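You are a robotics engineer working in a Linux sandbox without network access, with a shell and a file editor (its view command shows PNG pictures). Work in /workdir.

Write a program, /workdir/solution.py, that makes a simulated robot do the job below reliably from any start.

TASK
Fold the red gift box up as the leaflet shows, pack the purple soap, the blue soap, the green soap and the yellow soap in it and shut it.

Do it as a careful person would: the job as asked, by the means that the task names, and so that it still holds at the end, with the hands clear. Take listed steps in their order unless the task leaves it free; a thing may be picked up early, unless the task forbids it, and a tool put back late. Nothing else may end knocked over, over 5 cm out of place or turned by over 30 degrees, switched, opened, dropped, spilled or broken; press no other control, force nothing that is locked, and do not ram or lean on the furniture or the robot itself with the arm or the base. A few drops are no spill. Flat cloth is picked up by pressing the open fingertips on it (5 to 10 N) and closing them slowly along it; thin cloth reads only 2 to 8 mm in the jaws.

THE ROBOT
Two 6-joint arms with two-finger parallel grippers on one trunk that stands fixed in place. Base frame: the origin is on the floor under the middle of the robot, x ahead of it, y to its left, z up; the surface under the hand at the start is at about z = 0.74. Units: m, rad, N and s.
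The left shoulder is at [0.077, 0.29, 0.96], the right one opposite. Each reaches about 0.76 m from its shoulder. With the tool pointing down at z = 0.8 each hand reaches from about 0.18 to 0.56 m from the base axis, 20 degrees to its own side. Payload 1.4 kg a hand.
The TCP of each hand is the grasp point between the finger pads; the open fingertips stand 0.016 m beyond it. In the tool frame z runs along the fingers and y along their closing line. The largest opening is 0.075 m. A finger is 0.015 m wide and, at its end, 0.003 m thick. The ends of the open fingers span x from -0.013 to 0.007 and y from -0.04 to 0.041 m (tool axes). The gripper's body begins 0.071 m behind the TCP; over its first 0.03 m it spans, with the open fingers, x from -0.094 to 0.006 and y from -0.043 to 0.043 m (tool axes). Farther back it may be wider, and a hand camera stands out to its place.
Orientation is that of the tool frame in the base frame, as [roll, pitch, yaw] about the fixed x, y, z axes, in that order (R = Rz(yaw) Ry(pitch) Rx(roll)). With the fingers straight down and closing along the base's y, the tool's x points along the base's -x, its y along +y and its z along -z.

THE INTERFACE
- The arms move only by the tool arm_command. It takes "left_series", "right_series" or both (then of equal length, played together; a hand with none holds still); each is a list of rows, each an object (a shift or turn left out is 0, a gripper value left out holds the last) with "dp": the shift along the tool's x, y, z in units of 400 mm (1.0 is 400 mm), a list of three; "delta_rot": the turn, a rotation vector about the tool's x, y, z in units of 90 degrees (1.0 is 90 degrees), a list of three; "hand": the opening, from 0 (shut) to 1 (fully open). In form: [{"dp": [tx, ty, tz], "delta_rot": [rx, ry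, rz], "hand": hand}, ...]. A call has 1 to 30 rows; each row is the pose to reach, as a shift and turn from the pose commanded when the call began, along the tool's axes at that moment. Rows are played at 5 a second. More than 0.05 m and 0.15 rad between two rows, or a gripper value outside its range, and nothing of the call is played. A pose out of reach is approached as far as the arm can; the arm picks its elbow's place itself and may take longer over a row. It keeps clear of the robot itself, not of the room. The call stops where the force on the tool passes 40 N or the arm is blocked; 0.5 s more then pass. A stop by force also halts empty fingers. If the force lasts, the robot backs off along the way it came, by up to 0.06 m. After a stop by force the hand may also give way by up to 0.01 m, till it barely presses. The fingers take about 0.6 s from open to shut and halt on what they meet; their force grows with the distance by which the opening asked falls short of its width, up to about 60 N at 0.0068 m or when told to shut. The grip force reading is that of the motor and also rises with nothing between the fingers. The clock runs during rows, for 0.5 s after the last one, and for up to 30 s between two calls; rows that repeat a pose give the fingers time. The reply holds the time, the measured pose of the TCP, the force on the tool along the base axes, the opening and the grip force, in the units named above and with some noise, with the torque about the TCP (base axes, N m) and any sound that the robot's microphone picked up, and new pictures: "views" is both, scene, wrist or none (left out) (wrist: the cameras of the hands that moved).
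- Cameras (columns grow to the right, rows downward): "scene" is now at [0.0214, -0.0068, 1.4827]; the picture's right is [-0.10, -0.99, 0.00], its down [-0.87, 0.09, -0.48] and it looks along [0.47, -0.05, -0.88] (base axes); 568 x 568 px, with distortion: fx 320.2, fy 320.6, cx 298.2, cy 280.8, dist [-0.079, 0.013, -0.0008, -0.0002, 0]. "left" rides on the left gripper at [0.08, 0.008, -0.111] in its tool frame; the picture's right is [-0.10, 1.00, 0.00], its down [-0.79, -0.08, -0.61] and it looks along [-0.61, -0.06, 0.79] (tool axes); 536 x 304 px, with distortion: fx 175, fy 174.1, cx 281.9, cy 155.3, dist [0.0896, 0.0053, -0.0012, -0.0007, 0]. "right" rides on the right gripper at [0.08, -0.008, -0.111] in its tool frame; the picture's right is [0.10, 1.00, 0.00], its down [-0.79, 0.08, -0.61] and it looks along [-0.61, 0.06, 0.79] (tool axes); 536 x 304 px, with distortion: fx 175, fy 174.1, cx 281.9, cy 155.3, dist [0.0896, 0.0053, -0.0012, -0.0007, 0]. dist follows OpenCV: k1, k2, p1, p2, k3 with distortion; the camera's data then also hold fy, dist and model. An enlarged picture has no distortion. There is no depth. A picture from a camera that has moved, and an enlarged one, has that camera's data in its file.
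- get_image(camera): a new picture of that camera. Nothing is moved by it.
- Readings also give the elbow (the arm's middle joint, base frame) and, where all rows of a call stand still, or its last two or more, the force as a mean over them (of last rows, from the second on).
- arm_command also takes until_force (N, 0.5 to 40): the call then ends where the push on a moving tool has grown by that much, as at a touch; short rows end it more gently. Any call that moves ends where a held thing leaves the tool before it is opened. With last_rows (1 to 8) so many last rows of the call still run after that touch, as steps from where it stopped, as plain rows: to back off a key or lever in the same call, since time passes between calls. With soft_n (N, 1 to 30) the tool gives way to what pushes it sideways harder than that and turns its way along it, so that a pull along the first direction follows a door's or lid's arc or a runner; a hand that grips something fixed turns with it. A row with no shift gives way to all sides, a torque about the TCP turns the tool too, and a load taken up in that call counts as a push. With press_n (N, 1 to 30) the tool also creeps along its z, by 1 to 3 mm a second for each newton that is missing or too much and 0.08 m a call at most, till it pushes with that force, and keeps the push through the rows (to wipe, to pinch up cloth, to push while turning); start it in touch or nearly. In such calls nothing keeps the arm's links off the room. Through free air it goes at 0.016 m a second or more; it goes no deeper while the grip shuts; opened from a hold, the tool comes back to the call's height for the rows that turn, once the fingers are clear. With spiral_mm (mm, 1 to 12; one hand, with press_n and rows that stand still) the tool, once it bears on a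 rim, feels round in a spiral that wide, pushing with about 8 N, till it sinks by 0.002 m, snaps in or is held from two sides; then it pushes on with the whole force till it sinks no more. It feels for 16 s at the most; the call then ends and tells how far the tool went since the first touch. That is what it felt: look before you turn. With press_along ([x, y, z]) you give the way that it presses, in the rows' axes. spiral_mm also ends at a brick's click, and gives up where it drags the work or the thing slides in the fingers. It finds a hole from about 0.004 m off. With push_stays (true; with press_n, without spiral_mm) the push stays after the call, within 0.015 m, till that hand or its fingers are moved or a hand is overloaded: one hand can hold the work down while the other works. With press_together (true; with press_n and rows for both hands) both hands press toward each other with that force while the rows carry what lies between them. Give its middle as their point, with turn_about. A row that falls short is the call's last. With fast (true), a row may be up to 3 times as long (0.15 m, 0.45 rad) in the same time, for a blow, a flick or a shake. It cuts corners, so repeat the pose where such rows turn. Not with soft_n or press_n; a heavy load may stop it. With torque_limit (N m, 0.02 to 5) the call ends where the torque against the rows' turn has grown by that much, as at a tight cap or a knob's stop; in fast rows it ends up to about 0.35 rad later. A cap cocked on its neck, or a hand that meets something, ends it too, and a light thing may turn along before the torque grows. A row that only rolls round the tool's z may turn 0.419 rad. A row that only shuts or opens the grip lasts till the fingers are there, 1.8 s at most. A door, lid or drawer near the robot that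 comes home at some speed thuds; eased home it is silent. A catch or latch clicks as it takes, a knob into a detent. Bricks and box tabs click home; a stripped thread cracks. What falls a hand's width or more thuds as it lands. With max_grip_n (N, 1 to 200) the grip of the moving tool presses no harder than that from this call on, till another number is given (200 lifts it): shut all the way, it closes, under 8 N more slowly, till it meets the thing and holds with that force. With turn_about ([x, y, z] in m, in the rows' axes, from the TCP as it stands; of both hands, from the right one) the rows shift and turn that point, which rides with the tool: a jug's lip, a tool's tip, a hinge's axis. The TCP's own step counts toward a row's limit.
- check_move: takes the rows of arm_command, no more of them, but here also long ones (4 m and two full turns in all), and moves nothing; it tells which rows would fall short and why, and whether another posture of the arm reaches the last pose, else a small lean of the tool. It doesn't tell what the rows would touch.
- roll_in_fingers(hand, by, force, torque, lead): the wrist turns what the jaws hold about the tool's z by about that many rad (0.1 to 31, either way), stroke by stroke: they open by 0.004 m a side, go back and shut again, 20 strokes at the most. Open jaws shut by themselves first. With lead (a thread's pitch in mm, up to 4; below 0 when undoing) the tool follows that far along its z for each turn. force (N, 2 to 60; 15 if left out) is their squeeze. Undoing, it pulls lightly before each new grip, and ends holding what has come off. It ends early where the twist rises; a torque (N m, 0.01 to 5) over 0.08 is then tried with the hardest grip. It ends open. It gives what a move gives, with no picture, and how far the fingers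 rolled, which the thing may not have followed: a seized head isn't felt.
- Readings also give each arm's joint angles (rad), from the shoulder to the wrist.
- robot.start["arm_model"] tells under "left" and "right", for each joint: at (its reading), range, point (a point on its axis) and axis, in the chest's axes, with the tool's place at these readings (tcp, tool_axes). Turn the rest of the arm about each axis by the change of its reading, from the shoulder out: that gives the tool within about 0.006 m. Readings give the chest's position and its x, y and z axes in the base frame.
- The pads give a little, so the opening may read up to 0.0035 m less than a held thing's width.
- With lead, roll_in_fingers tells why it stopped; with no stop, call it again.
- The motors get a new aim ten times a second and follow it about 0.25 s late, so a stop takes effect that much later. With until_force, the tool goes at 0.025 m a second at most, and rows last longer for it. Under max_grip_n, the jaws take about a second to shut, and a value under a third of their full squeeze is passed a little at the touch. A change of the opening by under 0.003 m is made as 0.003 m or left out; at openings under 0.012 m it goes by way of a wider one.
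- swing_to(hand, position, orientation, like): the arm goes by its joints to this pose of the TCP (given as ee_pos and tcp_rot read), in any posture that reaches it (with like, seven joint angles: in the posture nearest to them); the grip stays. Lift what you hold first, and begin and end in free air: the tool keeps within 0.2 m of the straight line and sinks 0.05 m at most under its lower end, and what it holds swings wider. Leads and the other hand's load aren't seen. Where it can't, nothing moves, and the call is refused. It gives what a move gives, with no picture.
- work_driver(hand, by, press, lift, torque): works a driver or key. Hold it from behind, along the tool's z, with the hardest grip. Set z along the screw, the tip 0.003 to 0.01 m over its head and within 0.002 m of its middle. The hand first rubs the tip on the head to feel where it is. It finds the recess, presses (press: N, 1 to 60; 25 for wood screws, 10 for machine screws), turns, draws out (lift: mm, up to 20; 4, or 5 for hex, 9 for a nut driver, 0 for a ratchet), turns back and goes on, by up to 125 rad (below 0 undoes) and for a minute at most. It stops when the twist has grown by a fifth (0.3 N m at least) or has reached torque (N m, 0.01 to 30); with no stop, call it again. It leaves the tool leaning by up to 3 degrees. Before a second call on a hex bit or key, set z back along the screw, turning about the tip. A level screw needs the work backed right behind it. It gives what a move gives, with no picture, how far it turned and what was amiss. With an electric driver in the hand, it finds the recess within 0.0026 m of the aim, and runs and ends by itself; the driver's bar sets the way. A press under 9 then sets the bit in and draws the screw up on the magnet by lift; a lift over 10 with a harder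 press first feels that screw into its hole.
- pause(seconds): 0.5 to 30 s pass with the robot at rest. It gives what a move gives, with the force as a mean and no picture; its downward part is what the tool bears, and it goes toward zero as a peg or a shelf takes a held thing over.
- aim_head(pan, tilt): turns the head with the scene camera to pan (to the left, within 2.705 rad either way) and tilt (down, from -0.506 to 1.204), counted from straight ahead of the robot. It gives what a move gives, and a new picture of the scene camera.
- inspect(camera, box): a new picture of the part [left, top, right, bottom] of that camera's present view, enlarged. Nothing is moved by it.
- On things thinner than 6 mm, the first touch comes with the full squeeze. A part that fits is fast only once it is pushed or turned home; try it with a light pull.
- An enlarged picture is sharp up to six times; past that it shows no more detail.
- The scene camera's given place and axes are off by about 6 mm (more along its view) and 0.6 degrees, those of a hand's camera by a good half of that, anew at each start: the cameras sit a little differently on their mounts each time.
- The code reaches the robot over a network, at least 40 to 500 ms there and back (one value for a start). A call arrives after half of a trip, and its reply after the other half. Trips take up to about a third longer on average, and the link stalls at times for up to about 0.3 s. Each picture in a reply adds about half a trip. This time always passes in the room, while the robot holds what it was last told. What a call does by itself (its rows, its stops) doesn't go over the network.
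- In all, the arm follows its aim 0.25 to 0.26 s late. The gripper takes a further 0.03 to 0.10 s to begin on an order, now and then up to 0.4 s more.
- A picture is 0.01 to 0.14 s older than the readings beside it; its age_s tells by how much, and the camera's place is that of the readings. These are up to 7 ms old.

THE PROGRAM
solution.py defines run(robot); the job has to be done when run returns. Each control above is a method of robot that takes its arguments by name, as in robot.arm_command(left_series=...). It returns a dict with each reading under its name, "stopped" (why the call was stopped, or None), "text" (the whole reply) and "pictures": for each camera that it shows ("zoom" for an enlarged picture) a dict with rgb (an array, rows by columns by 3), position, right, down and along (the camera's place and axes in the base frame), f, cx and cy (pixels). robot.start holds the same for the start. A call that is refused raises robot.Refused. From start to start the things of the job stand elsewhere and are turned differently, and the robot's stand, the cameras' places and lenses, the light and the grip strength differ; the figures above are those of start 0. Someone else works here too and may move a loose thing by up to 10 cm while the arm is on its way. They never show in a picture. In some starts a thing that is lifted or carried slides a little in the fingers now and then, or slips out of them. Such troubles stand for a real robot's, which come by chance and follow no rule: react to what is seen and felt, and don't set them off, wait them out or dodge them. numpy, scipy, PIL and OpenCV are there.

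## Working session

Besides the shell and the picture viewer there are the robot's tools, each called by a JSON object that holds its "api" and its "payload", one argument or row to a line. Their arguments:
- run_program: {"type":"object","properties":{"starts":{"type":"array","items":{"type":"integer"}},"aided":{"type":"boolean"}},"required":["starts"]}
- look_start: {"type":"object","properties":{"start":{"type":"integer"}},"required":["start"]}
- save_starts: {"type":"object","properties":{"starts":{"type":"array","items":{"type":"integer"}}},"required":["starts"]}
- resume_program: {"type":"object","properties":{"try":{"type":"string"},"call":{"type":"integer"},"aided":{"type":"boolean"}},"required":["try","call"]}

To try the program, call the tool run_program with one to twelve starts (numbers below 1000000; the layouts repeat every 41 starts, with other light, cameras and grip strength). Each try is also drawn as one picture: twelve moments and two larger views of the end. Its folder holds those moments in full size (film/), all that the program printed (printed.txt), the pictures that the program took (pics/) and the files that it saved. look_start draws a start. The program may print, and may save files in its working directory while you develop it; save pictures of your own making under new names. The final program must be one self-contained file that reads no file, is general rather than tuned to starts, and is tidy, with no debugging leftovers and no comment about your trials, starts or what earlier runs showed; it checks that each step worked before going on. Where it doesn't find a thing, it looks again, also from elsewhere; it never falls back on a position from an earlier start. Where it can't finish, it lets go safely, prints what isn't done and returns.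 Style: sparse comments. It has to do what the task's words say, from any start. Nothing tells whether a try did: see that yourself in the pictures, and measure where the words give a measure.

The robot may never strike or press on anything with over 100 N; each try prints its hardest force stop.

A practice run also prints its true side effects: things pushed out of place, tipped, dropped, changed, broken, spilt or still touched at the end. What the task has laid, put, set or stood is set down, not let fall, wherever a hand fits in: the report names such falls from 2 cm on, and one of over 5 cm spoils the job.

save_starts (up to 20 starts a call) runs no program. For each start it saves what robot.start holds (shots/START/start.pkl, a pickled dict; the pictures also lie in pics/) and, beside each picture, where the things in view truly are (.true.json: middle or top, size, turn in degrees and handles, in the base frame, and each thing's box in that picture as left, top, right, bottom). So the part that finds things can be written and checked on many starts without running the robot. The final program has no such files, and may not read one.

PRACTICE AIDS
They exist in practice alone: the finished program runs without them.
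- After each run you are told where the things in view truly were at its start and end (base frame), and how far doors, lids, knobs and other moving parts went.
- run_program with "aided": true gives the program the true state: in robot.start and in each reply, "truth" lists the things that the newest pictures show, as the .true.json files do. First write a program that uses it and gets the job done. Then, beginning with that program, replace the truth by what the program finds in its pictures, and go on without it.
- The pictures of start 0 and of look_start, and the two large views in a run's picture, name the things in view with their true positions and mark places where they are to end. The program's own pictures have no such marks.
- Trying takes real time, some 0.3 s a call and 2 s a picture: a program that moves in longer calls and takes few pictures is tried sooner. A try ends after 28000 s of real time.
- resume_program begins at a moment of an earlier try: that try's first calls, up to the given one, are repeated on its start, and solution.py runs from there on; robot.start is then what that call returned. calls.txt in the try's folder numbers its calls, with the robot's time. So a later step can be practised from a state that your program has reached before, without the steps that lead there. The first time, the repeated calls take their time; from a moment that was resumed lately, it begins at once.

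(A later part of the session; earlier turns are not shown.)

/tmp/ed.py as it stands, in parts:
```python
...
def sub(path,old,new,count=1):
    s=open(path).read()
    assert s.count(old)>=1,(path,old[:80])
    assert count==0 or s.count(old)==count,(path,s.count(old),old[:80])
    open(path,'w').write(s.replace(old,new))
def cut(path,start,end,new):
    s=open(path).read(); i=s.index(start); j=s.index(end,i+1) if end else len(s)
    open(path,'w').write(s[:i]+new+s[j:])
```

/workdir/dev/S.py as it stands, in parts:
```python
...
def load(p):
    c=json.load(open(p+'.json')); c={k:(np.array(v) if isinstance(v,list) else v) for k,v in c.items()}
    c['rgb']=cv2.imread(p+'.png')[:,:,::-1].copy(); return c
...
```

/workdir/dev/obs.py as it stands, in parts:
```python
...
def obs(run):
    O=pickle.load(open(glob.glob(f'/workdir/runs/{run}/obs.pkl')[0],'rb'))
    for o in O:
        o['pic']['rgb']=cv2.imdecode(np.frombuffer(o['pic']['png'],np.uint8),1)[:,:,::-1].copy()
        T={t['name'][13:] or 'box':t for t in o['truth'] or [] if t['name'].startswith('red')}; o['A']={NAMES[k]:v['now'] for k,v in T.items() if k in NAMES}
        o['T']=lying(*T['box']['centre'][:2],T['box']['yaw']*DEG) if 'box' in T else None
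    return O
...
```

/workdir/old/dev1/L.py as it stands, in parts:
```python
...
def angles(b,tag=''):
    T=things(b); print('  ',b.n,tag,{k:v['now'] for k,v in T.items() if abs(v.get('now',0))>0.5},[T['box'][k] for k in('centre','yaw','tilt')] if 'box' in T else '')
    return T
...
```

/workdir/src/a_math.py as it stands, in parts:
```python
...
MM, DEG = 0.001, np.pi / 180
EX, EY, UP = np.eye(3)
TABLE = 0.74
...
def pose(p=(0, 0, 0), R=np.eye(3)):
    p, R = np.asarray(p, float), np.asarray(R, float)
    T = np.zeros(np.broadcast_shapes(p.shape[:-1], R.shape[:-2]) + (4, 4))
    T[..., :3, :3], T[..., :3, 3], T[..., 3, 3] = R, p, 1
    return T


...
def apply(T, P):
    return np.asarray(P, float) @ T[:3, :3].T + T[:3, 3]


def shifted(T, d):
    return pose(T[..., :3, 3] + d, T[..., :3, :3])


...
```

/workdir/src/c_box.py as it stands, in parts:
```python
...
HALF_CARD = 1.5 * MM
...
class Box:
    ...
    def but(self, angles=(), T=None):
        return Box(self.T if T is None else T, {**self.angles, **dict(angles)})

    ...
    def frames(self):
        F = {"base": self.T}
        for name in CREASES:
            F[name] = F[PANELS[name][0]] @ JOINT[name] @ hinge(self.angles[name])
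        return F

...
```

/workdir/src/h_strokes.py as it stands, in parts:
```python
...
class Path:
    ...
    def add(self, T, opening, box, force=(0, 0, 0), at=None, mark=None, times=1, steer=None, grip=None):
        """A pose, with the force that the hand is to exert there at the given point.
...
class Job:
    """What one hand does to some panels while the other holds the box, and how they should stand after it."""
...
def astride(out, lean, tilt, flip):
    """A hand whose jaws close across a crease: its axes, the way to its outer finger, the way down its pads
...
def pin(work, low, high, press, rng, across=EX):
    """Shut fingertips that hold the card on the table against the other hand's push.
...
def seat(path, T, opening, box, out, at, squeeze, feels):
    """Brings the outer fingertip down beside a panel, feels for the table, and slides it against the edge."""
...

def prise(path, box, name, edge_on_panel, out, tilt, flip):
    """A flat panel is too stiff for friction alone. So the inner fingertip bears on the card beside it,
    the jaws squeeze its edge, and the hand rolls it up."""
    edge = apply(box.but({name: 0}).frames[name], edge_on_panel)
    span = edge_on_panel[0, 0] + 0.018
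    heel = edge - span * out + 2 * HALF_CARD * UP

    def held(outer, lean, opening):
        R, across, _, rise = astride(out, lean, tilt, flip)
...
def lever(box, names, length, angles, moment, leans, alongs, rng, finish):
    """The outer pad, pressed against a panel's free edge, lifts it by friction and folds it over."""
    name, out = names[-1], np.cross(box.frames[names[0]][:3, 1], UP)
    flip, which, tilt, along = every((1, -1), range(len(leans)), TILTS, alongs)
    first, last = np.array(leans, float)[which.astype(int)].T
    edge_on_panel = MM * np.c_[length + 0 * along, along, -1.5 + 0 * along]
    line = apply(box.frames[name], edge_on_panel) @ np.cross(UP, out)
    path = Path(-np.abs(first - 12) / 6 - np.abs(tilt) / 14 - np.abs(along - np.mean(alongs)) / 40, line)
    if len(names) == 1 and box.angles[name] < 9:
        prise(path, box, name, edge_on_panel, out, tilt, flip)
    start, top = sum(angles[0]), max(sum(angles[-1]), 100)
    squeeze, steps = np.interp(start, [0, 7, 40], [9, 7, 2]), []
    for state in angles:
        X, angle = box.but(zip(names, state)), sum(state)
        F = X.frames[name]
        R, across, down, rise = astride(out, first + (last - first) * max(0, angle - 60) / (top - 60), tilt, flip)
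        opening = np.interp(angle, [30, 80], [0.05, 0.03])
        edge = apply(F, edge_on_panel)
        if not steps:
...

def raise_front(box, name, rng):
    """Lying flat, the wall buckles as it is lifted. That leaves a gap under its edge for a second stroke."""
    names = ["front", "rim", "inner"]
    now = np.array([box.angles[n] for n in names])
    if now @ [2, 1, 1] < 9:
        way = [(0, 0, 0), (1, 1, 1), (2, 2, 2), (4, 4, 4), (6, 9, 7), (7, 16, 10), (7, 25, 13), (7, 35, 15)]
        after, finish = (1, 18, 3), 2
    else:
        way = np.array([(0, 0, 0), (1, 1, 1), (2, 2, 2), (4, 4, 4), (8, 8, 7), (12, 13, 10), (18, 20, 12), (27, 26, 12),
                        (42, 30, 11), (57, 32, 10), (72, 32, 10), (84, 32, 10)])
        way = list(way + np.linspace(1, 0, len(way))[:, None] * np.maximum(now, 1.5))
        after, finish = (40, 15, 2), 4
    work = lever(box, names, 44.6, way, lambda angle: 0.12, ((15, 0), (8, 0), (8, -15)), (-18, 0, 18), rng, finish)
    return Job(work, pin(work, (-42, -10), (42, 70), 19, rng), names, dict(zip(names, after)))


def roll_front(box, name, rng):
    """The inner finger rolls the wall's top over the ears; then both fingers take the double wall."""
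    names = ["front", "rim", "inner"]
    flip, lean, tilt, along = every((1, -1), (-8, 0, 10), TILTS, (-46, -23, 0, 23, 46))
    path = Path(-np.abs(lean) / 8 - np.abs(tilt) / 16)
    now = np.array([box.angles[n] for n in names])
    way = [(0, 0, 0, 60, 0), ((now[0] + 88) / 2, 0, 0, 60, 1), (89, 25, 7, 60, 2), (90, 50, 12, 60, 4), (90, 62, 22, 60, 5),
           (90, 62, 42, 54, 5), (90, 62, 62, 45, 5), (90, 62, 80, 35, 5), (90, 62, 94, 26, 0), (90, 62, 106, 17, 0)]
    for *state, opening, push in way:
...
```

```bash
cd /workdir && ls runs/075_start1 | head -30 | tr '\n' ' '; sed -n 300,307p runs/075_start1/calls.txt | cut -c1-300; python - <<'E'
import pickle
O=pickle.load(open('runs/075_start1/obs.pkl','rb'))
for o in O:
    if 298<=o['n']<=330: print(o['n'],o['tag'],o['reply']['left_opening'],o['reply']['left_grip_force'])
E
grep -n "def roll_steps" -A42 old/dev1/x2.py | cut -c1-220
```

```text
calls.txt ck129.pkl ck163.pkl ck179.pkl ck184.pkl ck200.pkl ck215.pkl ck230.pkl ck245.pkl ck260.pkl ck281.pkl ck291.pkl ck296.pkl ck57.pkl ck67.pkl ck78.pkl ck89.pkl film film.png log.txt obs.pkl pics printed.txt solution.py 300 619.2 s arm_command
301 622.7 s arm_command
302 623.2 s get_image
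303 625.1 s arm_command
304 627.6 s arm_command
305 628.0 s get_image
306 629.9 s arm_command
307 631.2 s arm_command
299 still 0.0602 0.1
327 box 0.0296 0.1
328 box 0.0296 0.1
329 box 0.0296 0.1
330 box 0.0296 0.1
69:def roll_steps(B,lean,tilt,k,along=0,r=32):
70-    S=[]; a0=B.angles['front']; r0=B.angles['rim']; i0=B.angles['inner']
71-    key=[(a0,r0,i0,60),((2*a0+90)/3,r0+2,i0+2,60),((a0+180)/3,r0+4,i0+4,60),(90,max(r0,8),max(i0,8),60),(92,25,25,60),(92,35,35,60),(92,45,45,55),(92,52,52,46),(91,60,60,38),(90,68,68,30),(90,75,75,24),(90,82,82,17),(
72-    for n,(a,c,d,w) in enumerate(key):
73-        X=B.but({'front':a,'rim':c,'inner':d}); F=X.frames()['inner']; R=upright(B,'front',lean*np.interp(c,[45,80],[1,0]),tilt,k)
74-        sg=np.sign(R[:,1]@B.T[:3,1]); T=pose(apply(F,[r*MM,along*MM,0])-sg*R[:,1]*w*MM/2,R); T,p=touch(F,'inner',T,w*MM,sg)
75-        f=np.interp(n,[0,3,4,7,10],[0,3,7,7,3])*F[:3,2]*(c<70)-UP*3*(c>=70)
76-        S.append((T,w*MM,X,p,f))
77-    return S
78-def roll(b):
79-    B=b.box; C=[(-abs(l)/10-abs(t)/10,h,(k,l,t),roll_steps(B,l,t,k)) for h in SIDE for k in(1,-1) for l in(0,10) for t in(-20,0,20)]
80-    h,S,Tp=choose(b,C,['inner','rim','front'],(-65,20),(65,70)); o=OTHER[h]; b.park(h); pin(b,o,Tp,20); T0=shifted(S[0][0],-0.015*B.T[:3,1])
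81-    b.travel(h,shifted(T0,0.04*UP),S[0][1]); b.move(h,T0,step=0.015,rest=1); b.sh(h,'in')
82-    drive(b,h,S,Tp,chunk=1); T=S[-1][0]
83-    b.play({h:[(T,0)]*5}); b.sh(h,'shut %.0f'%b.reply[h+'_grip_force']); b.see(pose_too=False); b.mark('squeezed')
84-    b.play({h:[(T,0.03)]*3+[shifted(T,0.06*UP)]}); b.see(pose_too=False); b.park(h); unpin(b,o,Tp); b.park(o); b.see()
85-def lift_steps(B,name,goal,l0,l1,tilt,k,along,L,N=14,M=0.27,edge0=0):
86-    a0=B.angles[name]; A=np.r_[a0,a0,a0,a0,a0+np.array([2,5,9,14,20,27,35]),np.linspace(a0+45,goal,max(2,int((goal-45)/12)))]; S=[]
87-    for n,a in enumerate(A):
88-        X=B.but({name:a}); F=X.frames()[name]; lean=np.interp(a,[60,max(goal,100)],[l0,l1]); R=upright(B,name,lean,tilt,k); w=np.interp(a,[30,80],[50,30])*MM
89-        c=R[:,1]*np.sign(R[:,1]@np.cross(F[:3,1],UP)); edge=apply(F,[L*MM,along*MM,-1.5*MM]); d=np.interp(a-a0,[25,60],[L*np.sin(a0*DEG),12])*MM
90-        on=F[:3,0]@c>0; tip=edge+d*(R[:,2] if on else -F[:3,0]); p=edge if on else tip
91-        T=pose(tip-c*w/2+UP*0.007*abs(np.sin(tilt*DEG)),R); r=np.linalg.norm(np.cross(p-F[:3,3],F[:3,1]))
92-        f=M/r*min(1,(a-a0)/14)*F[:3,2]-np.interp(a-a0,[20,60],[N,1])*F[:3,0]
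93-        if n<4: f=-UP*[5,5,5,2][n]-F[:3,0]*[0,0.5,1.1,1.1][n]*N
94-        if n==0: T=shifted(T,0.005*F[:3,0])
95-        S.append((T,w,X,p,f))
96-    return S
97-def lift(b,name,goal,L=48.2,lo=(-65,-60),hi=(65,60),watch=True,N=14,leans=((15,0),(8,0),(8,-15))):
98-    B=b.box
99-    C=[(l0/5-abs(t)/10,h,(k,l0,l1,t,al),lift_steps(B,name,goal,l0,l1,t,k,al,L,N)) for h in SIDE for k in(1,-1) for l0,l1 in leans for t in(0,) for al in(-15,0,15)]
100-    h,S,Tp=choose(b,C,[name,'inner','rim'],lo,hi); o=OTHER[h]; b.park(h); pin(b,o,Tp,22); T0=S[0][0]
101-    b.travel(h,shifted(T0,0.035*UP),S[0][1]); b.play({h:[shifted(T0,0.012*UP),shifted(T0,0.004*UP)]+[push(b,h,shifted(T0,-0.002*UP),S[0][3],S[0][4])]*2}); b.sh(h,'in')
102-    dz=(b.where(h)-T0)[2,3]; print('dz',dz*1000); S=[(shifted(s[0],dz*UP),)+s[1:] for s in S]
103-    drive(b,h,S[1:],Tp,P=22,chunk=3 if watch else 30)
104-    back=[(s[0],s[1]) for s in S[::-1] if s[2].angles[name]>0.58*(goal-12)-5][::2]
105-    b.play({h:back,o:[b.loaded(o,Tp,-20*UP)]*len(back)}); b.move(h,shifted(b.aim(h),0.04*UP)); b.see(pose_too=False)
106-    b.park(h); unpin(b,o,Tp); b.park(o); b.see()
107-def chain_steps(B,names,key,l0,l1,tilt,k,along,L,N,M):
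108-    name=names[-1]; S=[]; key=[key[0]]*3+key; a0=sum(key[0]); top=sum(key[-1])
109-    for n,an in enumerate(key):
110-        a=sum(an); X=B.but(zip(names,an)); F=X.frames()[name]; lean=np.interp(a,[60,max(top,100)],[l0,l1]); R=upright(B,names[0],lean,tilt,k); w=np.interp(a,[30,80],[50,30])*MM
111-        c=R[:,1]*np.sign(R[:,1]@np.cross(F[:3,1],UP)); edge=apply(F,[L*MM,along*MM,-1.5*MM]); d=np.interp(a-a0,[25,60],[L*np.sin(a0*DEG),11])*MM
--
130:def roll_steps(B,lean,tilt,k,along=0,r=34):
131-    S=[]; a0=B.angles['front']; r0=B.angles['rim']; i0=B.angles['inner']
132-    key=[(a0,r0,i0,60),((a0+88)/2,r0+8,i0+3,60),(88,r0+12,8,60),(89,55,14,60),(89,75,14,60),(89,88,16,54),(89,90,32,45),(89,90,48,35),(89,90,62,26),(89,90,76,17),(90,90,90,9)]
133-    for n,(a,c,d,w) in enumerate(key):
134-        X=B.but({'front':a,'rim':c,'inner':d}); F=X.frames()['inner']; R=upright(B,'front',lean*np.interp(c+d,[90,160],[1,0]),tilt,k)
135-        sg=np.sign(R[:,1]@B.T[:3,1]); T=pose(apply(F,[r*MM,along*MM,0])-sg*R[:,1]*w*MM/2,R); T,p=touch(F,'inner',T,w*MM,sg)
136-        f=np.interp(n,[0,2,3,5],[0,2,5,7])*F[:3,2]*(n<8)-UP*3*(n>=8)
137-        S.append((T,w*MM,X,p,f))
138-    return S
139-def show(s,quiet=False,**k):
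140-    T=Dev.see0(s,True,**k)
141-    if not quiet: print('      ',s.n,' '.join('%s %.0f'%(n.replace('front ear','fe').replace('back ear','be'),s.box.angles[n]) for n in CREASES if abs(s.box.angles[n])>0.7 and not(s.box.angles['rim']>80 and n[:4] in(
142-    return T
143-Dev.see0=Dev.see; Dev.see=show
144-def lever(b,names,key,L,lo,hi,chunk=3,N=12,M=0.27,leans=((15,0),(8,0),(8,-15)),alongs=(0,),nback=4,P=22,first=None):
145-    B=b.box; name=names[-1]
146-    C=[(l0/5,h,(k,l0,l1,0,al),chain_steps(B,names,key(B),l0,l1,0,k,al,L,N,M)) for h in SIDE for k in(1,-1) for l0,l1 in leans for al in alongs]
147-    tags={id(c[3]):c[2] for c in C}
148-    h,S,Tp=choose(b,C,names,lo,hi); o=OTHER[h]; b.park(h); pin(b,o,Tp,P); k,l0,l1,t,al=tags[id(S)]; b.travel(h,shifted(S[0][0],0.035*UP),S[0][1])
149-    for i in range(4):
150-        S=chain_steps(b.box,names,key(b.box),l0,l1,0,k,al,L,N,M); T0=S[0][0]; a0=sum(b.box.angles[n] for n in names)
151-        b.play({h:[shifted(T0,0.012*UP+0.003*B.frames()[name][:3,0]),shifted(T0,0.004*UP)]+[push(b,h,shifted(T0,-0.002*UP),S[0][3],S[0][4])]*2}); b.sh(h,'in')
152-        dz=(b.where(h)-T0)[2,3]; S=[(shifted(s[0],dz*UP),)+s[1:] for s in S]
153-        if a0>4.5 or not first: break
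154-        drive(b,h,S[1:first],Tp,P=P,chunk=30); back=[S[first-2][0],S[first-3][0],shifted(T0,0.012*UP+0.006*B.frames()[name][:3,0])]
155-        b.play({h:back,o:[b.loaded(o,Tp,-P*UP)]*3}); b.see(pose_too=False)
156-    drive(b,h,S[1:10],Tp,P=P,chunk=9); drive(b,h,S[10:],Tp,P=P,chunk=chunk)
157-    back=[(s[0],s[1]) for s in S[::-1]][:nback]
158-    b.play({h:back,o:[b.loaded(o,Tp,-20*UP)]*len(back)}); b.move(h,shifted(b.aim(h),0.05*UP)); b.see(pose_too=False)
159-    b.park(h); unpin(b,o,Tp); b.park(o); b.see()
160-def side(b,name):
161-    def key(B):
162-        a0=B.angles[name]; return [(a,) for a in [a0+a for a in(0,2,5,9,14,20,27,35)]+[a for a in(45,58,72,86,100,114,127,138,147,155,161) if a>a0+40]]
163-    lever(b,[name],key,48.2,(-70,-22),(70,22),N=13,M=lambda a:np.interp(a,[130,145,160],[0.3,0.55,0.75]),nback=7,leans=((15,0),(8,0),(3,-10)),first=10)
164-def ear_steps(B,name,A,k,tilts,r=32,depth=16,side=86,w=0.004):
165-    S=[]; sd='side'+name[-1]
166-    for a,t,s in zip(A,tilts,np.interp(A,[A[0],A[0]+20],[B.angles[sd],side])):
167-        X=B.but({name:a,sd:s}); F=X.frames()[name]; up=np.sign(F[2,1]); p=apply(F,[r*MM,up*(22-depth)*MM,0])
168-        S.append((pose(p,frame(-up*F[:3,1],k*F[:3,0])@turn([0,t*DEG,0])),w,X,p,np.zeros(3)))
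169-    return S
170-def ear2(b,name,goal=150,watch=True):
171-    B=b.box; a0=B.angles[name]; A=np.linspace(a0,goal,13); rest=0.58*(goal-12)
172-    C=[(-abs(t0)/10-abs(t1)/10,h,(k,t0,t1),ear_steps(B,name,A,k,np.linspace(t0,t1,13),r=30 if k<0 else 38)) for h in SIDE for k in(1,-1) for t0 in(-20,0,20) for t1 in(-20,0,20)]
--
199:def roll_steps(B,lean,tilt,k,along=0,r=34):
200-    S=[]; a0=B.angles['front']; r0=B.angles['rim']; i0=B.angles['inner']
201-    key=[(a0,r0,i0,60),((a0+88)/2,r0+4,i0+2,60),(89,r0+8,7,60),(90,50,12,60),(90,72,14,60),(90,88,16,54),(90,90,32,45),(90,90,48,35),(90,90,62,26),(90,90,76,17),(90,90,90,9)]
202-    for n,(a,c,d,w) in enumerate(key):
203-        X=B.but({'front':a,'rim':c,'inner':d}); F=X.frames()['inner']; R=upright(B,'front',lean*np.interp(c+d,[90,160],[1,0]),tilt,k)
204-        sg=np.sign(R[:,1]@B.T[:3,1]); T=pose(apply(F,[r*MM,along*MM,0])-sg*R[:,1]*w*MM/2,R); T,p=touch(F,'inner',T,w*MM,sg)
205-        f=np.interp(n,[0,2,3,5],[0,2,4,6])*F[:3,2]*(n<8)-UP*3*(n>=8)
206-        S.append((T,w*MM,X,p,f))
207-    return S
208-def why(b,h,T,w,X,without):
209-    q,room=b.arm[h].solve(T); P=spheres(h,q,w); R=b.room; d=lambda bl:((distances(P,bl)-RADII)*1000)
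210-    hand=d(X.blocks(without)); hand[np.flatnonzero(np.tile(FINGER[:,2]>-0.02,2))]=99
211-    return 'room %.0f leaf %.0f plate %.0f box %.0f'%(room*80,d(R.leaflet).min()-15,d(ROBOT_BLOCKS)[:-4].min()-6,hand.min())+' q '+str(q.round(1))
212-def front(b):
213-    def key(B):
214-        K=np.array([(0,0,0),(1,1,1),(2,2,2),(4,4,4),(8,8,7),(12,13,10),(18,20,12),(27,26,12),(40,32,11),(55,36,10),(70,38,10),(82,38,10)],float); K0=np.array([B.angles[n] for n in('front','rim','inner')])
215-        return [tuple(k) for k in K+K0*np.linspace(1,0,len(K))[:,None]]
216-    lever(b,['front','rim','inner'],key,44.6,(-25,20),(25,70),N=8,M=0.14,nback=4,first=9)
217-def tab(b,tag=''):
218-    b.see(quiet=True,pose_too=False); A=b.box.angles; F=Box(np.eye(4),A).frames()['inner']; print('   ',b.n,tag,[A[n] for n in('front','rim','inner')],'tab',(apply(F,[0.0476,0,0])[1:]*1000).round(1))
219-def back_ear(b,name,goal=150,M=0.07,r=44):
220-    B=b.box; a0=B.angles[name]; C=[]; states=[]; A=np.linspace(a0,goal,15); up=np.sign(B.frames()[name][:3,1]@UP)
221-    for a in A: X=B.but({name:a}); states.append((X,X.frames()[name],M*min(1,(a-a0)/20)))
222-    for R in leaning(b.rng,80,35):
223-        S=[]
224-        for X,F,m in states:
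225-            T,p=touch(F,name,pose(apply(F,[r*MM,up*6*MM,0]),R),0); S.append((T,0,X,p,m/(r*MM)*F[:3,2]))
226-        C+=[(10*(-R[2,2]-1),h,np.round(R[:,2],1).tolist(),S) for h in SIDE]
227-    h,S,Tp=choose(b,C,[name]); o=OTHER[h]; b.park(h); pin(b,o,Tp,12); T0=shifted(S[0][0],-0.008*states[0][1][:3,2])
228-    b.travel(h,shifted(T0,0.04*UP),0); b.move(h,T0,step=0.015,rest=1)
229-    drive(b,h,S,Tp,P=12,chunk=15)
230-    b.play({h:[S[-2][0],S[-3][0],S[-4][0],shifted(S[-5][0],0.015*UP),shifted(S[-6][0],0.05*UP)]}); b.park(h); unpin(b,o,Tp); b.park(o); b.see()
231-def lidflap(b,name,goal=165):
232-    def key(B):
233-        a0=B.angles[name]; return [(a,) for a in [a0+a for a in(0,2,5,9,14,20,27,35)]+[a for a in(45,58,72,86,100,114,127,140,152,165,175) if a0+40<a<=goal]]
234-    lo,hi=((-70,208),(70,252)) if name!='flap' else((-22,140),(22,220)); al=0 if name=='flap' else 14*np.sign(FLAT[name][1,1])
235-    lever(b,[name],key,38.8 if name=='flap' else 40,lo,hi,N=14,M=0.27,nback=7,leans=((15,0),(8,0),(3,-10)),first=10,alongs=(al,),chunk=4)
236-def solo_steps(B,name,L,k,along,most,goal,P=22,M=0.28,room=67):
237-    a0=B.angles[name]; F0=B.but({name:0}).frames()[name]; o,ax,u=F0[:3,0],F0[:3,1],F0[:3,2]; S=[]
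238-    def edge(a): a=a*DEG; return np.array([L*np.cos(a)+1.5*np.sin(a),L*np.sin(a)-1.5*np.cos(a)-1.5])
239-    D=min(room-edge(a0)[0],L+4); d=edge(a0)[1]+0*3; foot=apply(F0,[-D*MM,along*MM,1.5*MM]); l=0; stuck=True
240-    if a0<4: goal=26
241-    A=[a0+x for x in(0,3,7,12,18,25) if a0+x<=goal]+list(np.arange(a0+35,goal+4,10))
```

```bash
cd /workdir && ls runs | grep -E "04[456]"; for r in runs/044* runs/045*; do echo $r; cut -c1-220 $r/printed.txt | tail -32; done
```

```text
044_start26
045_start26
046_start26
runs/044_start26
MARK front 168
[(np.float64(7.5), np.float64(18.3), 'left', (1, 0, -20)), (np.float64(6.5), np.float64(20.5), 'left', (1, 10, -20)), (np.float64(1.8), np.float64(20.3), 'left', (1, 0, 0))]
171 pin r [15.9 61.2 -2.8] e [-16. -37.  19.] [-9.  2. -1.] F [ 0.  1. 20.] o 0.0
173 in l [  -1.2 -200.6   62.8] e [-1. -0.  1.] [-0. -0.  0.] F [-0.  0.  1.] o 60.2
174 0 l [  -0.  -184.8   62.6] e [-0.  0.  0.] [-0. -0. -0.] F [ 1. -1. -0.] o 60.2
       175 front 38 rim 27 inner 3 side+ 80 fe+ 76 be+ -40 side- 81 fe- 78 be- -33 [[0.326, 0.057, 0.741], 170.0, 0] 
176 1 l [   0.8 -138.    85.1] e [ 1. -2. -0.] [-1.  0. -0.] F [-0. -1. -3.] o 60.2
       177 front 62 rim 32 inner 4 side+ 78 fe+ 82 be+ -40 side- 81 fe- 83 be- -33 [[0.326, 0.057, 0.741], 170.0, 0] 
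178 2 l [  1.2 -96.4  83.8] e [ 1. -5. -0.] [-1.  1. -0.] F [ 4. -2.  1.] o 60.0
       179 front 87 rim 38 inner 6 side+ 78 fe+ 90 be+ -40 side- 81 fe- 90 be- -33 [[0.326, 0.057, 0.741], 170.0, 0] 
180 3 l [  1.7 -83.1  73.7] e [-1. -3.  1.] [-1.  1. -0.] F [ 0. -3.  4.] o 60.0
       181 front 92 rim 47 inner 11 side+ 81 fe+ 98 be+ -40 side- 81 fe- 98 be- -33 [[0.326, 0.057, 0.741], 170.0, 0] 
182 4 l [  1.8 -78.4  58.6] e [-5.  1.  4.] [ 1.  1. -0.] F [-0. -1.  7.] o 60.2
       183 front 91 rim 51 inner 33 side+ 82 fe+ 98 be+ -40 side- 82 fe- 98 be- -33 [[0.326, 0.057, 0.741], 170.0, 0] 
184 5 l [  2.2 -77.   44.7] e [-7.  6.  3.] [2. 2. 0.] F [-0. -0.  5.] o 54.2
       185 front 91 rim 62 inner 47 side+ 86 fe+ 95 be+ -40 side- 86 fe- 95 be- -33 [[0.326, 0.057, 0.741], 170.0, 0] 
186 6 l [  2.1 -80.1  34.8] e [-8.  7.  4.] [2. 2. 0.] F [-1.  1.  5.] o 45.2
       187 front 87 rim 82 inner 47 side+ 88 fe+ 89 be+ -40 side- 88 fe- 89 be- -33 [[0.326, 0.058, 0.741], 170.0, 0] 
188 7 l [  2.  -82.3  26.5] e [-8.  9.  4.] [2. 2. 0.] F [-0.  0.  6.] o 35.4
       189 front 88 rim 87 inner 60 side+ 89 fe+ 89 be+ -40 side- 89 fe- 89 be- -33 [[0.326, 0.058, 0.741], 170.0, 0] 
190 8 l [  2.1 -77.2  21.5] e [-2. -1.  2.] [-0.  0.  0.] F [ 0. -1.  6.] o 23.5
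       191 front 89 rim 94 inner 58 side+ 90 fe+ 90 be+ -40 side- 90 fe- 90 be- -33 [[0.326, 0.058, 0.741], 170.0, 0] 
192 9 l [  2.3 -79.6  19.6] e [-2.  0.  4.] [1. 0. 1.] F [ 2. -0. 16.] o 18.9
       193 front 90 rim 86 inner 76 side+ 90 fe+ 90 be+ -40 side- 89 fe- 90 be- -33 [[0.326, 0.058, 0.741], 170.0, 0] 
194 10 l [  2.7 -81.9  19.2] e [-1.  2.  5.] [1. 0. 1.] F [ 4. -2. 24.] o 13.8
       195 front 90 rim 73 inner 97 side+ 90 fe+ 90 be+ -40 side- 89 fe- 90 be- -33 [[0.326, 0.058, 0.741], 170.0, 0] 
196 shut 55 l [  2.3 -84.6  19.2] e [ 2. -2.  4.] [-0. -0. -0.] F [ 2.  0. 21.] o 8.3
       197 front 90 rim 70 inner 110 side+ 90 fe+ 90 be+ -40 side- 88 fe- 90 be- -33 [[0.326, 0.058, 0.741], 170.0, 0] 
MARK squeezed 197
       199 front 90 rim 70 inner 109 side+ 90 fe+ 90 be+ -40 side- 88 fe- 90 be- -33 [[0.326, 0.058, 0.741], 170.0, 0] 
       203 front 51 rim 50 inner 63 side+ 88 fe+ 86 be+ -40 side- 88 fe- 83 be- -33 [[0.327, 0.059, 0.742], 170.0, 0] 
MARK rolled 203
runs/045_start26
    196  [90.0, 70.2, 109.9] tab [-80.2   2.8]
  ! 197 heard: click, click
197 shut 11 l [  2.4 -85.3  17.7] e [-6.  0.  5.] [ 0.  1. -1.] F [ 2. -1. 17.] o 9.4
    198  [89.6, 80.1, 100.3] tab [-80.1   1.7]
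199 down 11 l [  2.7 -85.7  11.6] e [-13.   3.   6.] [ 1.  3. -1.] F [ 1.  1. 17.] o 9.4
    200  [89.6, 82.2, 98.3] tab [-80.2   1.5]
201 down 11 l [  2.8 -85.1   9.6] e [-13.   3.   7.] [ 1.  3. -1.] F [ 0. -0. 17.] o 9.4
    202  [89.6, 82.2, 98.3] tab [-80.2   1.5]
203 open l [ -0.4 -83.4  14.9] e [-1. -0. -1.] [-0. -0. -0.] F [-0. -1. -0.] o 20.2
    204  [89.5, 81.6, 97.4] tab [-79.    1.6]
205 over l [ -0.6 -82.   60.6] e [-1. -0. -1.] [0. 0. 0.] F [ 1. -1. -1.] o 0.0
    206  [89.5, 81.6, 97.4] tab [-79.    1.6]
207 8 l [  6.4 -84.1  51.9] e [-4.  1.  3.] [ 0.  1. -0.] F [-2. -1. 12.] o 0.0
    208  [89.5, 81.7, 97.4] tab [-79.    1.6]
209 16 l [  7.1 -84.5  51. ] e [-14.   4.   6.] [1. 3. 0.] F [-0.  0. 17.] o 0.0
    210  [89.6, 82.6, 96.5] tab [-79.    1.4]
211 24 l [ 10.2 -85.1  49.2] e [-22.   7.   8.] [1. 5. 0.] F [ 0. -1. 23.] o 0.0
    212  [89.6, 85.3, 93.8] tab [-79.    1.1]
    214  [89.4, 85.2, 93.9] tab [-79.    1.2]
    218  [89.4, 85.2, 93.9] tab [-79.    1.2]
       219 front 89 rim 85 inner 94 side+ 90 fe+ 90 be+ -40 side- 89 fe- 90 be- -33 [[0.326, 0.058, 0.741], 170.0, 0] 
MARK end 219
```

```bash
cd /workdir && cat dev/ed.py && pkill -f dev/dry.py; tail -9 /tmp/dry.log | cut -c1-330
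python - <<'E'
import sys; sys.path.insert(0,'dev')
from ed import *
P='src/h_strokes.py'
cut(P,'def prise(','def lever(','''def prise(path, box, names, edge_on_panel, out, tilt, flip):
    """A flat panel is too stiff for friction alone. So the inner fingertip bears on the card beside it,
    the jaws squeeze its edge, and the hand rolls it up."""
    edge = apply(box.but(dict.fromkeys(names, 0)).frames[names[-1]], edge_on_panel)
    shares, goal, heel = ([1], 27, 0.018) if len(names) == 1 else ([0, 0.57, 0.43], 52, 0.023)
    span = edge_on_panel[0, 0] + heel
    heel = edge - span * out + 2 * HALF_CARD * UP

    def held(outer, lean, opening):
        R, across, _, rise = astride(out, lean, tilt, flip)
        return pose(outer - across * opening / 2 + rise, R)

    def row(T, opening, X, on_heel, on_edge, **more):
        down = on_heel + on_edge
        path.add(T, opening, X, -down * UP - 8 * out, heel + (edge - heel) * on_edge / down, **more)

    seat(path, held(edge, 7, span), span, box, out, edge, 8, (4, 13))
    row(held(edge, 4.8, span), span, box, 3, 4)
    row(held(edge, 2.6, span), span, box, 7, 4, mark="press")
    row(held(edge, 2.6, span), span, box, 17, 3, mark="press")
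    row(held(edge, 2.6, span), span - 0.012, box, 17, 3, mark="press", times=10, grip=13)
    for angle in (0.5, 3, *range(7, goal + 1, 5)):
        X = box.but(zip(names, angle * np.array(shares)))
        outer = apply(X.frames[names[-1]], edge_on_panel)
        line = (outer - heel)[0]
        T = held(outer, -np.arctan2(line[2], line @ out) / DEG, np.linalg.norm(line))
        row(T, span - 0.012 - 0.008 * (angle > 32), X, 19, -min(6, angle / 2.5) * shares[-1] ** 0.5,
            mark="press" if angle in (12, 32) else None)
    T = held(edge + UP * 0.02 + 0.004 * out, -8, span + 0.006)
    path.add(T, span + 0.007, X, times=2, grip=200)
    path.add(shifted(T, 0.015 * UP + 0.004 * out), span + 0.007, box)


''')
sub(P,'''    if len(names) == 1 and box.angles[name] < 9:
        prise(path, box, name, edge_on_panel, out, tilt, flip)
''','''    if apply(box.frames[name], edge_on_panel[0])[2] < TABLE + 0.007:
        prise(path, box, names, edge_on_panel, out, tilt, flip)
''')
cut(P,'def raise_front(','def roll_front(','''def raise_front(box, name, rng):
    names = ["front", "rim", "inner"]
    now = np.array([box.angles[n] for n in names])
    way = np.array([(0, 0, 0), (1, 1, 1), (2, 2, 2), (4, 4, 4), (8, 8, 7), (12, 13, 10), (18, 20, 12), (27, 26, 12),
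                    (42, 30, 11), (57, 32, 10), (72, 32, 10), (84, 32, 10)])
    way = list(way + np.linspace(1, 0, len(way))[:, None] * (now if now @ [2, 1, 1] > 9 else [0, 7, 4]))
    work = lever(box, names, 44.6, way, lambda angle: 0.12, ((15, 0), (8, 0), (8, -15)), (-18, 0, 18), rng, 4)
    return Job(work, pin(work, (-42, -10), (42, 70), 19, rng), names, {"front": 38, "rim": 25, "inner": 5})


''')
E
grep -n "start >= 9\|< 9\|> 9" src/h_strokes.py
```

```text
import re,sys
def sub(path,old,new,count=1):
    s=open(path).read()
    assert s.count(old)>=1,(path,old[:80])
    assert count==0 or s.count(old)==count,(path,s.count(old),old[:80])
    open(path,'w').write(s.replace(old,new))
def cut(path,start,end,new):
    s=open(path).read(); i=s.index(start); j=s.index(end,i+1) if end else len(s)
    open(path,'w').write(s[:i]+new+s[j:])
27 side+L side-R fe+L park3L(70,405;0/0/0) park2L(45,480;14/14/0) tow[95,90] fe-L frontL frontL frontL prs33,0.8 be-R park1L(220,430;42/42/0) tow[170,270] be+R wing+L wing-R flapR tow[195,225] backR PACK0L(;42/42/0) PACK1L(;30/28/0) PACK3L(;21/32/15) PACK2L(;14/13/22) backR OK | rows 1948 calls 271 31s
28 side+L side-R fe+L park0L(45,462;0/0/0) park1L(145,487;28/28/0) tow[95,0] fe-L frontL frontL tow[120,135] frontL prs28,0.9 be-R tow[170,225] be+R wing+L wing-R flapR backR PACK3L(;24/21/0) PACK2R(;36/28/15) PACK1L(;42/33/9) draw0  draw0 FAILED the soaps are not all in the box | rows 1762 calls 264 46s
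29 park0L(145,439;0/0/0) drag[170,135]  side+L tow[95,90] side-R fe+L fe-L frontL frontL frontL prs20,1.0 be+R be-R park3L(70,364;50/49/0) tow[245,315] wing+L wing-R flapR backR PACK2L(;7/7/0) PACK0L(;28/28/0) PACK3L(;21/32/15) draw1  draw1  draw1  draw1  draw1  draw1  draw1  draw1  draw1  draw1  draw1  draw1  draw1  draw1  draw
30 park0L(245,433;28/28/0) park2R(370,233;21/21/0) drag[145,180]  side+L side-R fe+L tow[95,90] fe-L frontL frontL frontL prs32,0.9 tow[95,135] be-R draw1  draw1  draw1  draw1 tow[220,135] draw1  draw1  draw1 tow[195,180] draw1 be+R park1L(220,-42;14/14/0) FAILED there is no way to fold the wing+ | rows 1482 calls 213 86s
31 side+L side-R fe+L tow[95,-90] fe-L frontL frontL tow[95,-45] frontL prs39,0.9 be-R park0R(270,208;42/42/0) park3R(145,333;49/49/0) tow[120,180] be+R wing+L wing-R flapR backR PACK0R(;30/30/12) PACK3L(;30/28/0) PACK1L(;42/33/9) draw2  PACK2L(;50/33/22) backR OK | rows 2073 calls 274 53s
32 side-R park0L(95,468;28/28/0) park2L(245,318;49/49/0) tow[145,90] side+L fe+L tow[95,0] fe-R frontL frontL frontL prs32,0.9 tow[95,270] be+R be-R wing+L wing-R flapR backR PACK2R(;30/28/0) PACK0L(;28/28/0) PACK1L(;49/49/0) PACK3R(;24/17/15) backR OK | rows 1911 calls 266 57s
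33 park0L(195,361;28/28/0) park2L(145,436;42/42/0) drag[170,90]  side+L side-R fe+L tow[95,-0] fe-L frontL frontL frontL prs32,0.9 be-R tow[170,180] be+R wing+L wing-R flapR backR PACK0L(;28/28/0) PACK1L(;21/21/0) PACK2L(;35/28/15) draw3  PACK3L(;24/12/22) backR OK | rows 1956 calls 280 38s
34 drag[145,-90]  side+L side-R fe+L tow[95,-135] fe-L frontL frontL tow[95,0] frontL prs21,0.9 be-R park1L(70,369;28/28/0) park0R(245,144;28/28/0) be+R tow[95,180] wing+L wing-R flapR backR PACK1L(;28/28/0) PACK2R(;50/49/0) PACK0R(;36/17/18) draw3  draw3  PACK3L(;13/7/0) backR OK | rows 2165 calls 291 93s
35 park0L(170,439;35/35/0) park3L(245,364;42/42/0) drag[170,135]  side+L side-R fe+L tow[95,-0] fe-L frontL frontL tow[95,45] frontL prs39,0.9 be-R park1L(295,239;35/35/0) tow[95,270] be+R wing+L wing-R flapR backR PACK3L(;42/33/9) PACK0L(;35/26/9) PACK2L(;21/32/15) PACK1L(;36/21/22) backR OK | rows 1999 calls 281 44s
240:    start = start if start >= 9 else 7
279:    way = list(way + np.linspace(1, 0, len(way))[:, None] * (now if now @ [2, 1, 1] > 9 else [0, 7, 4]))
```

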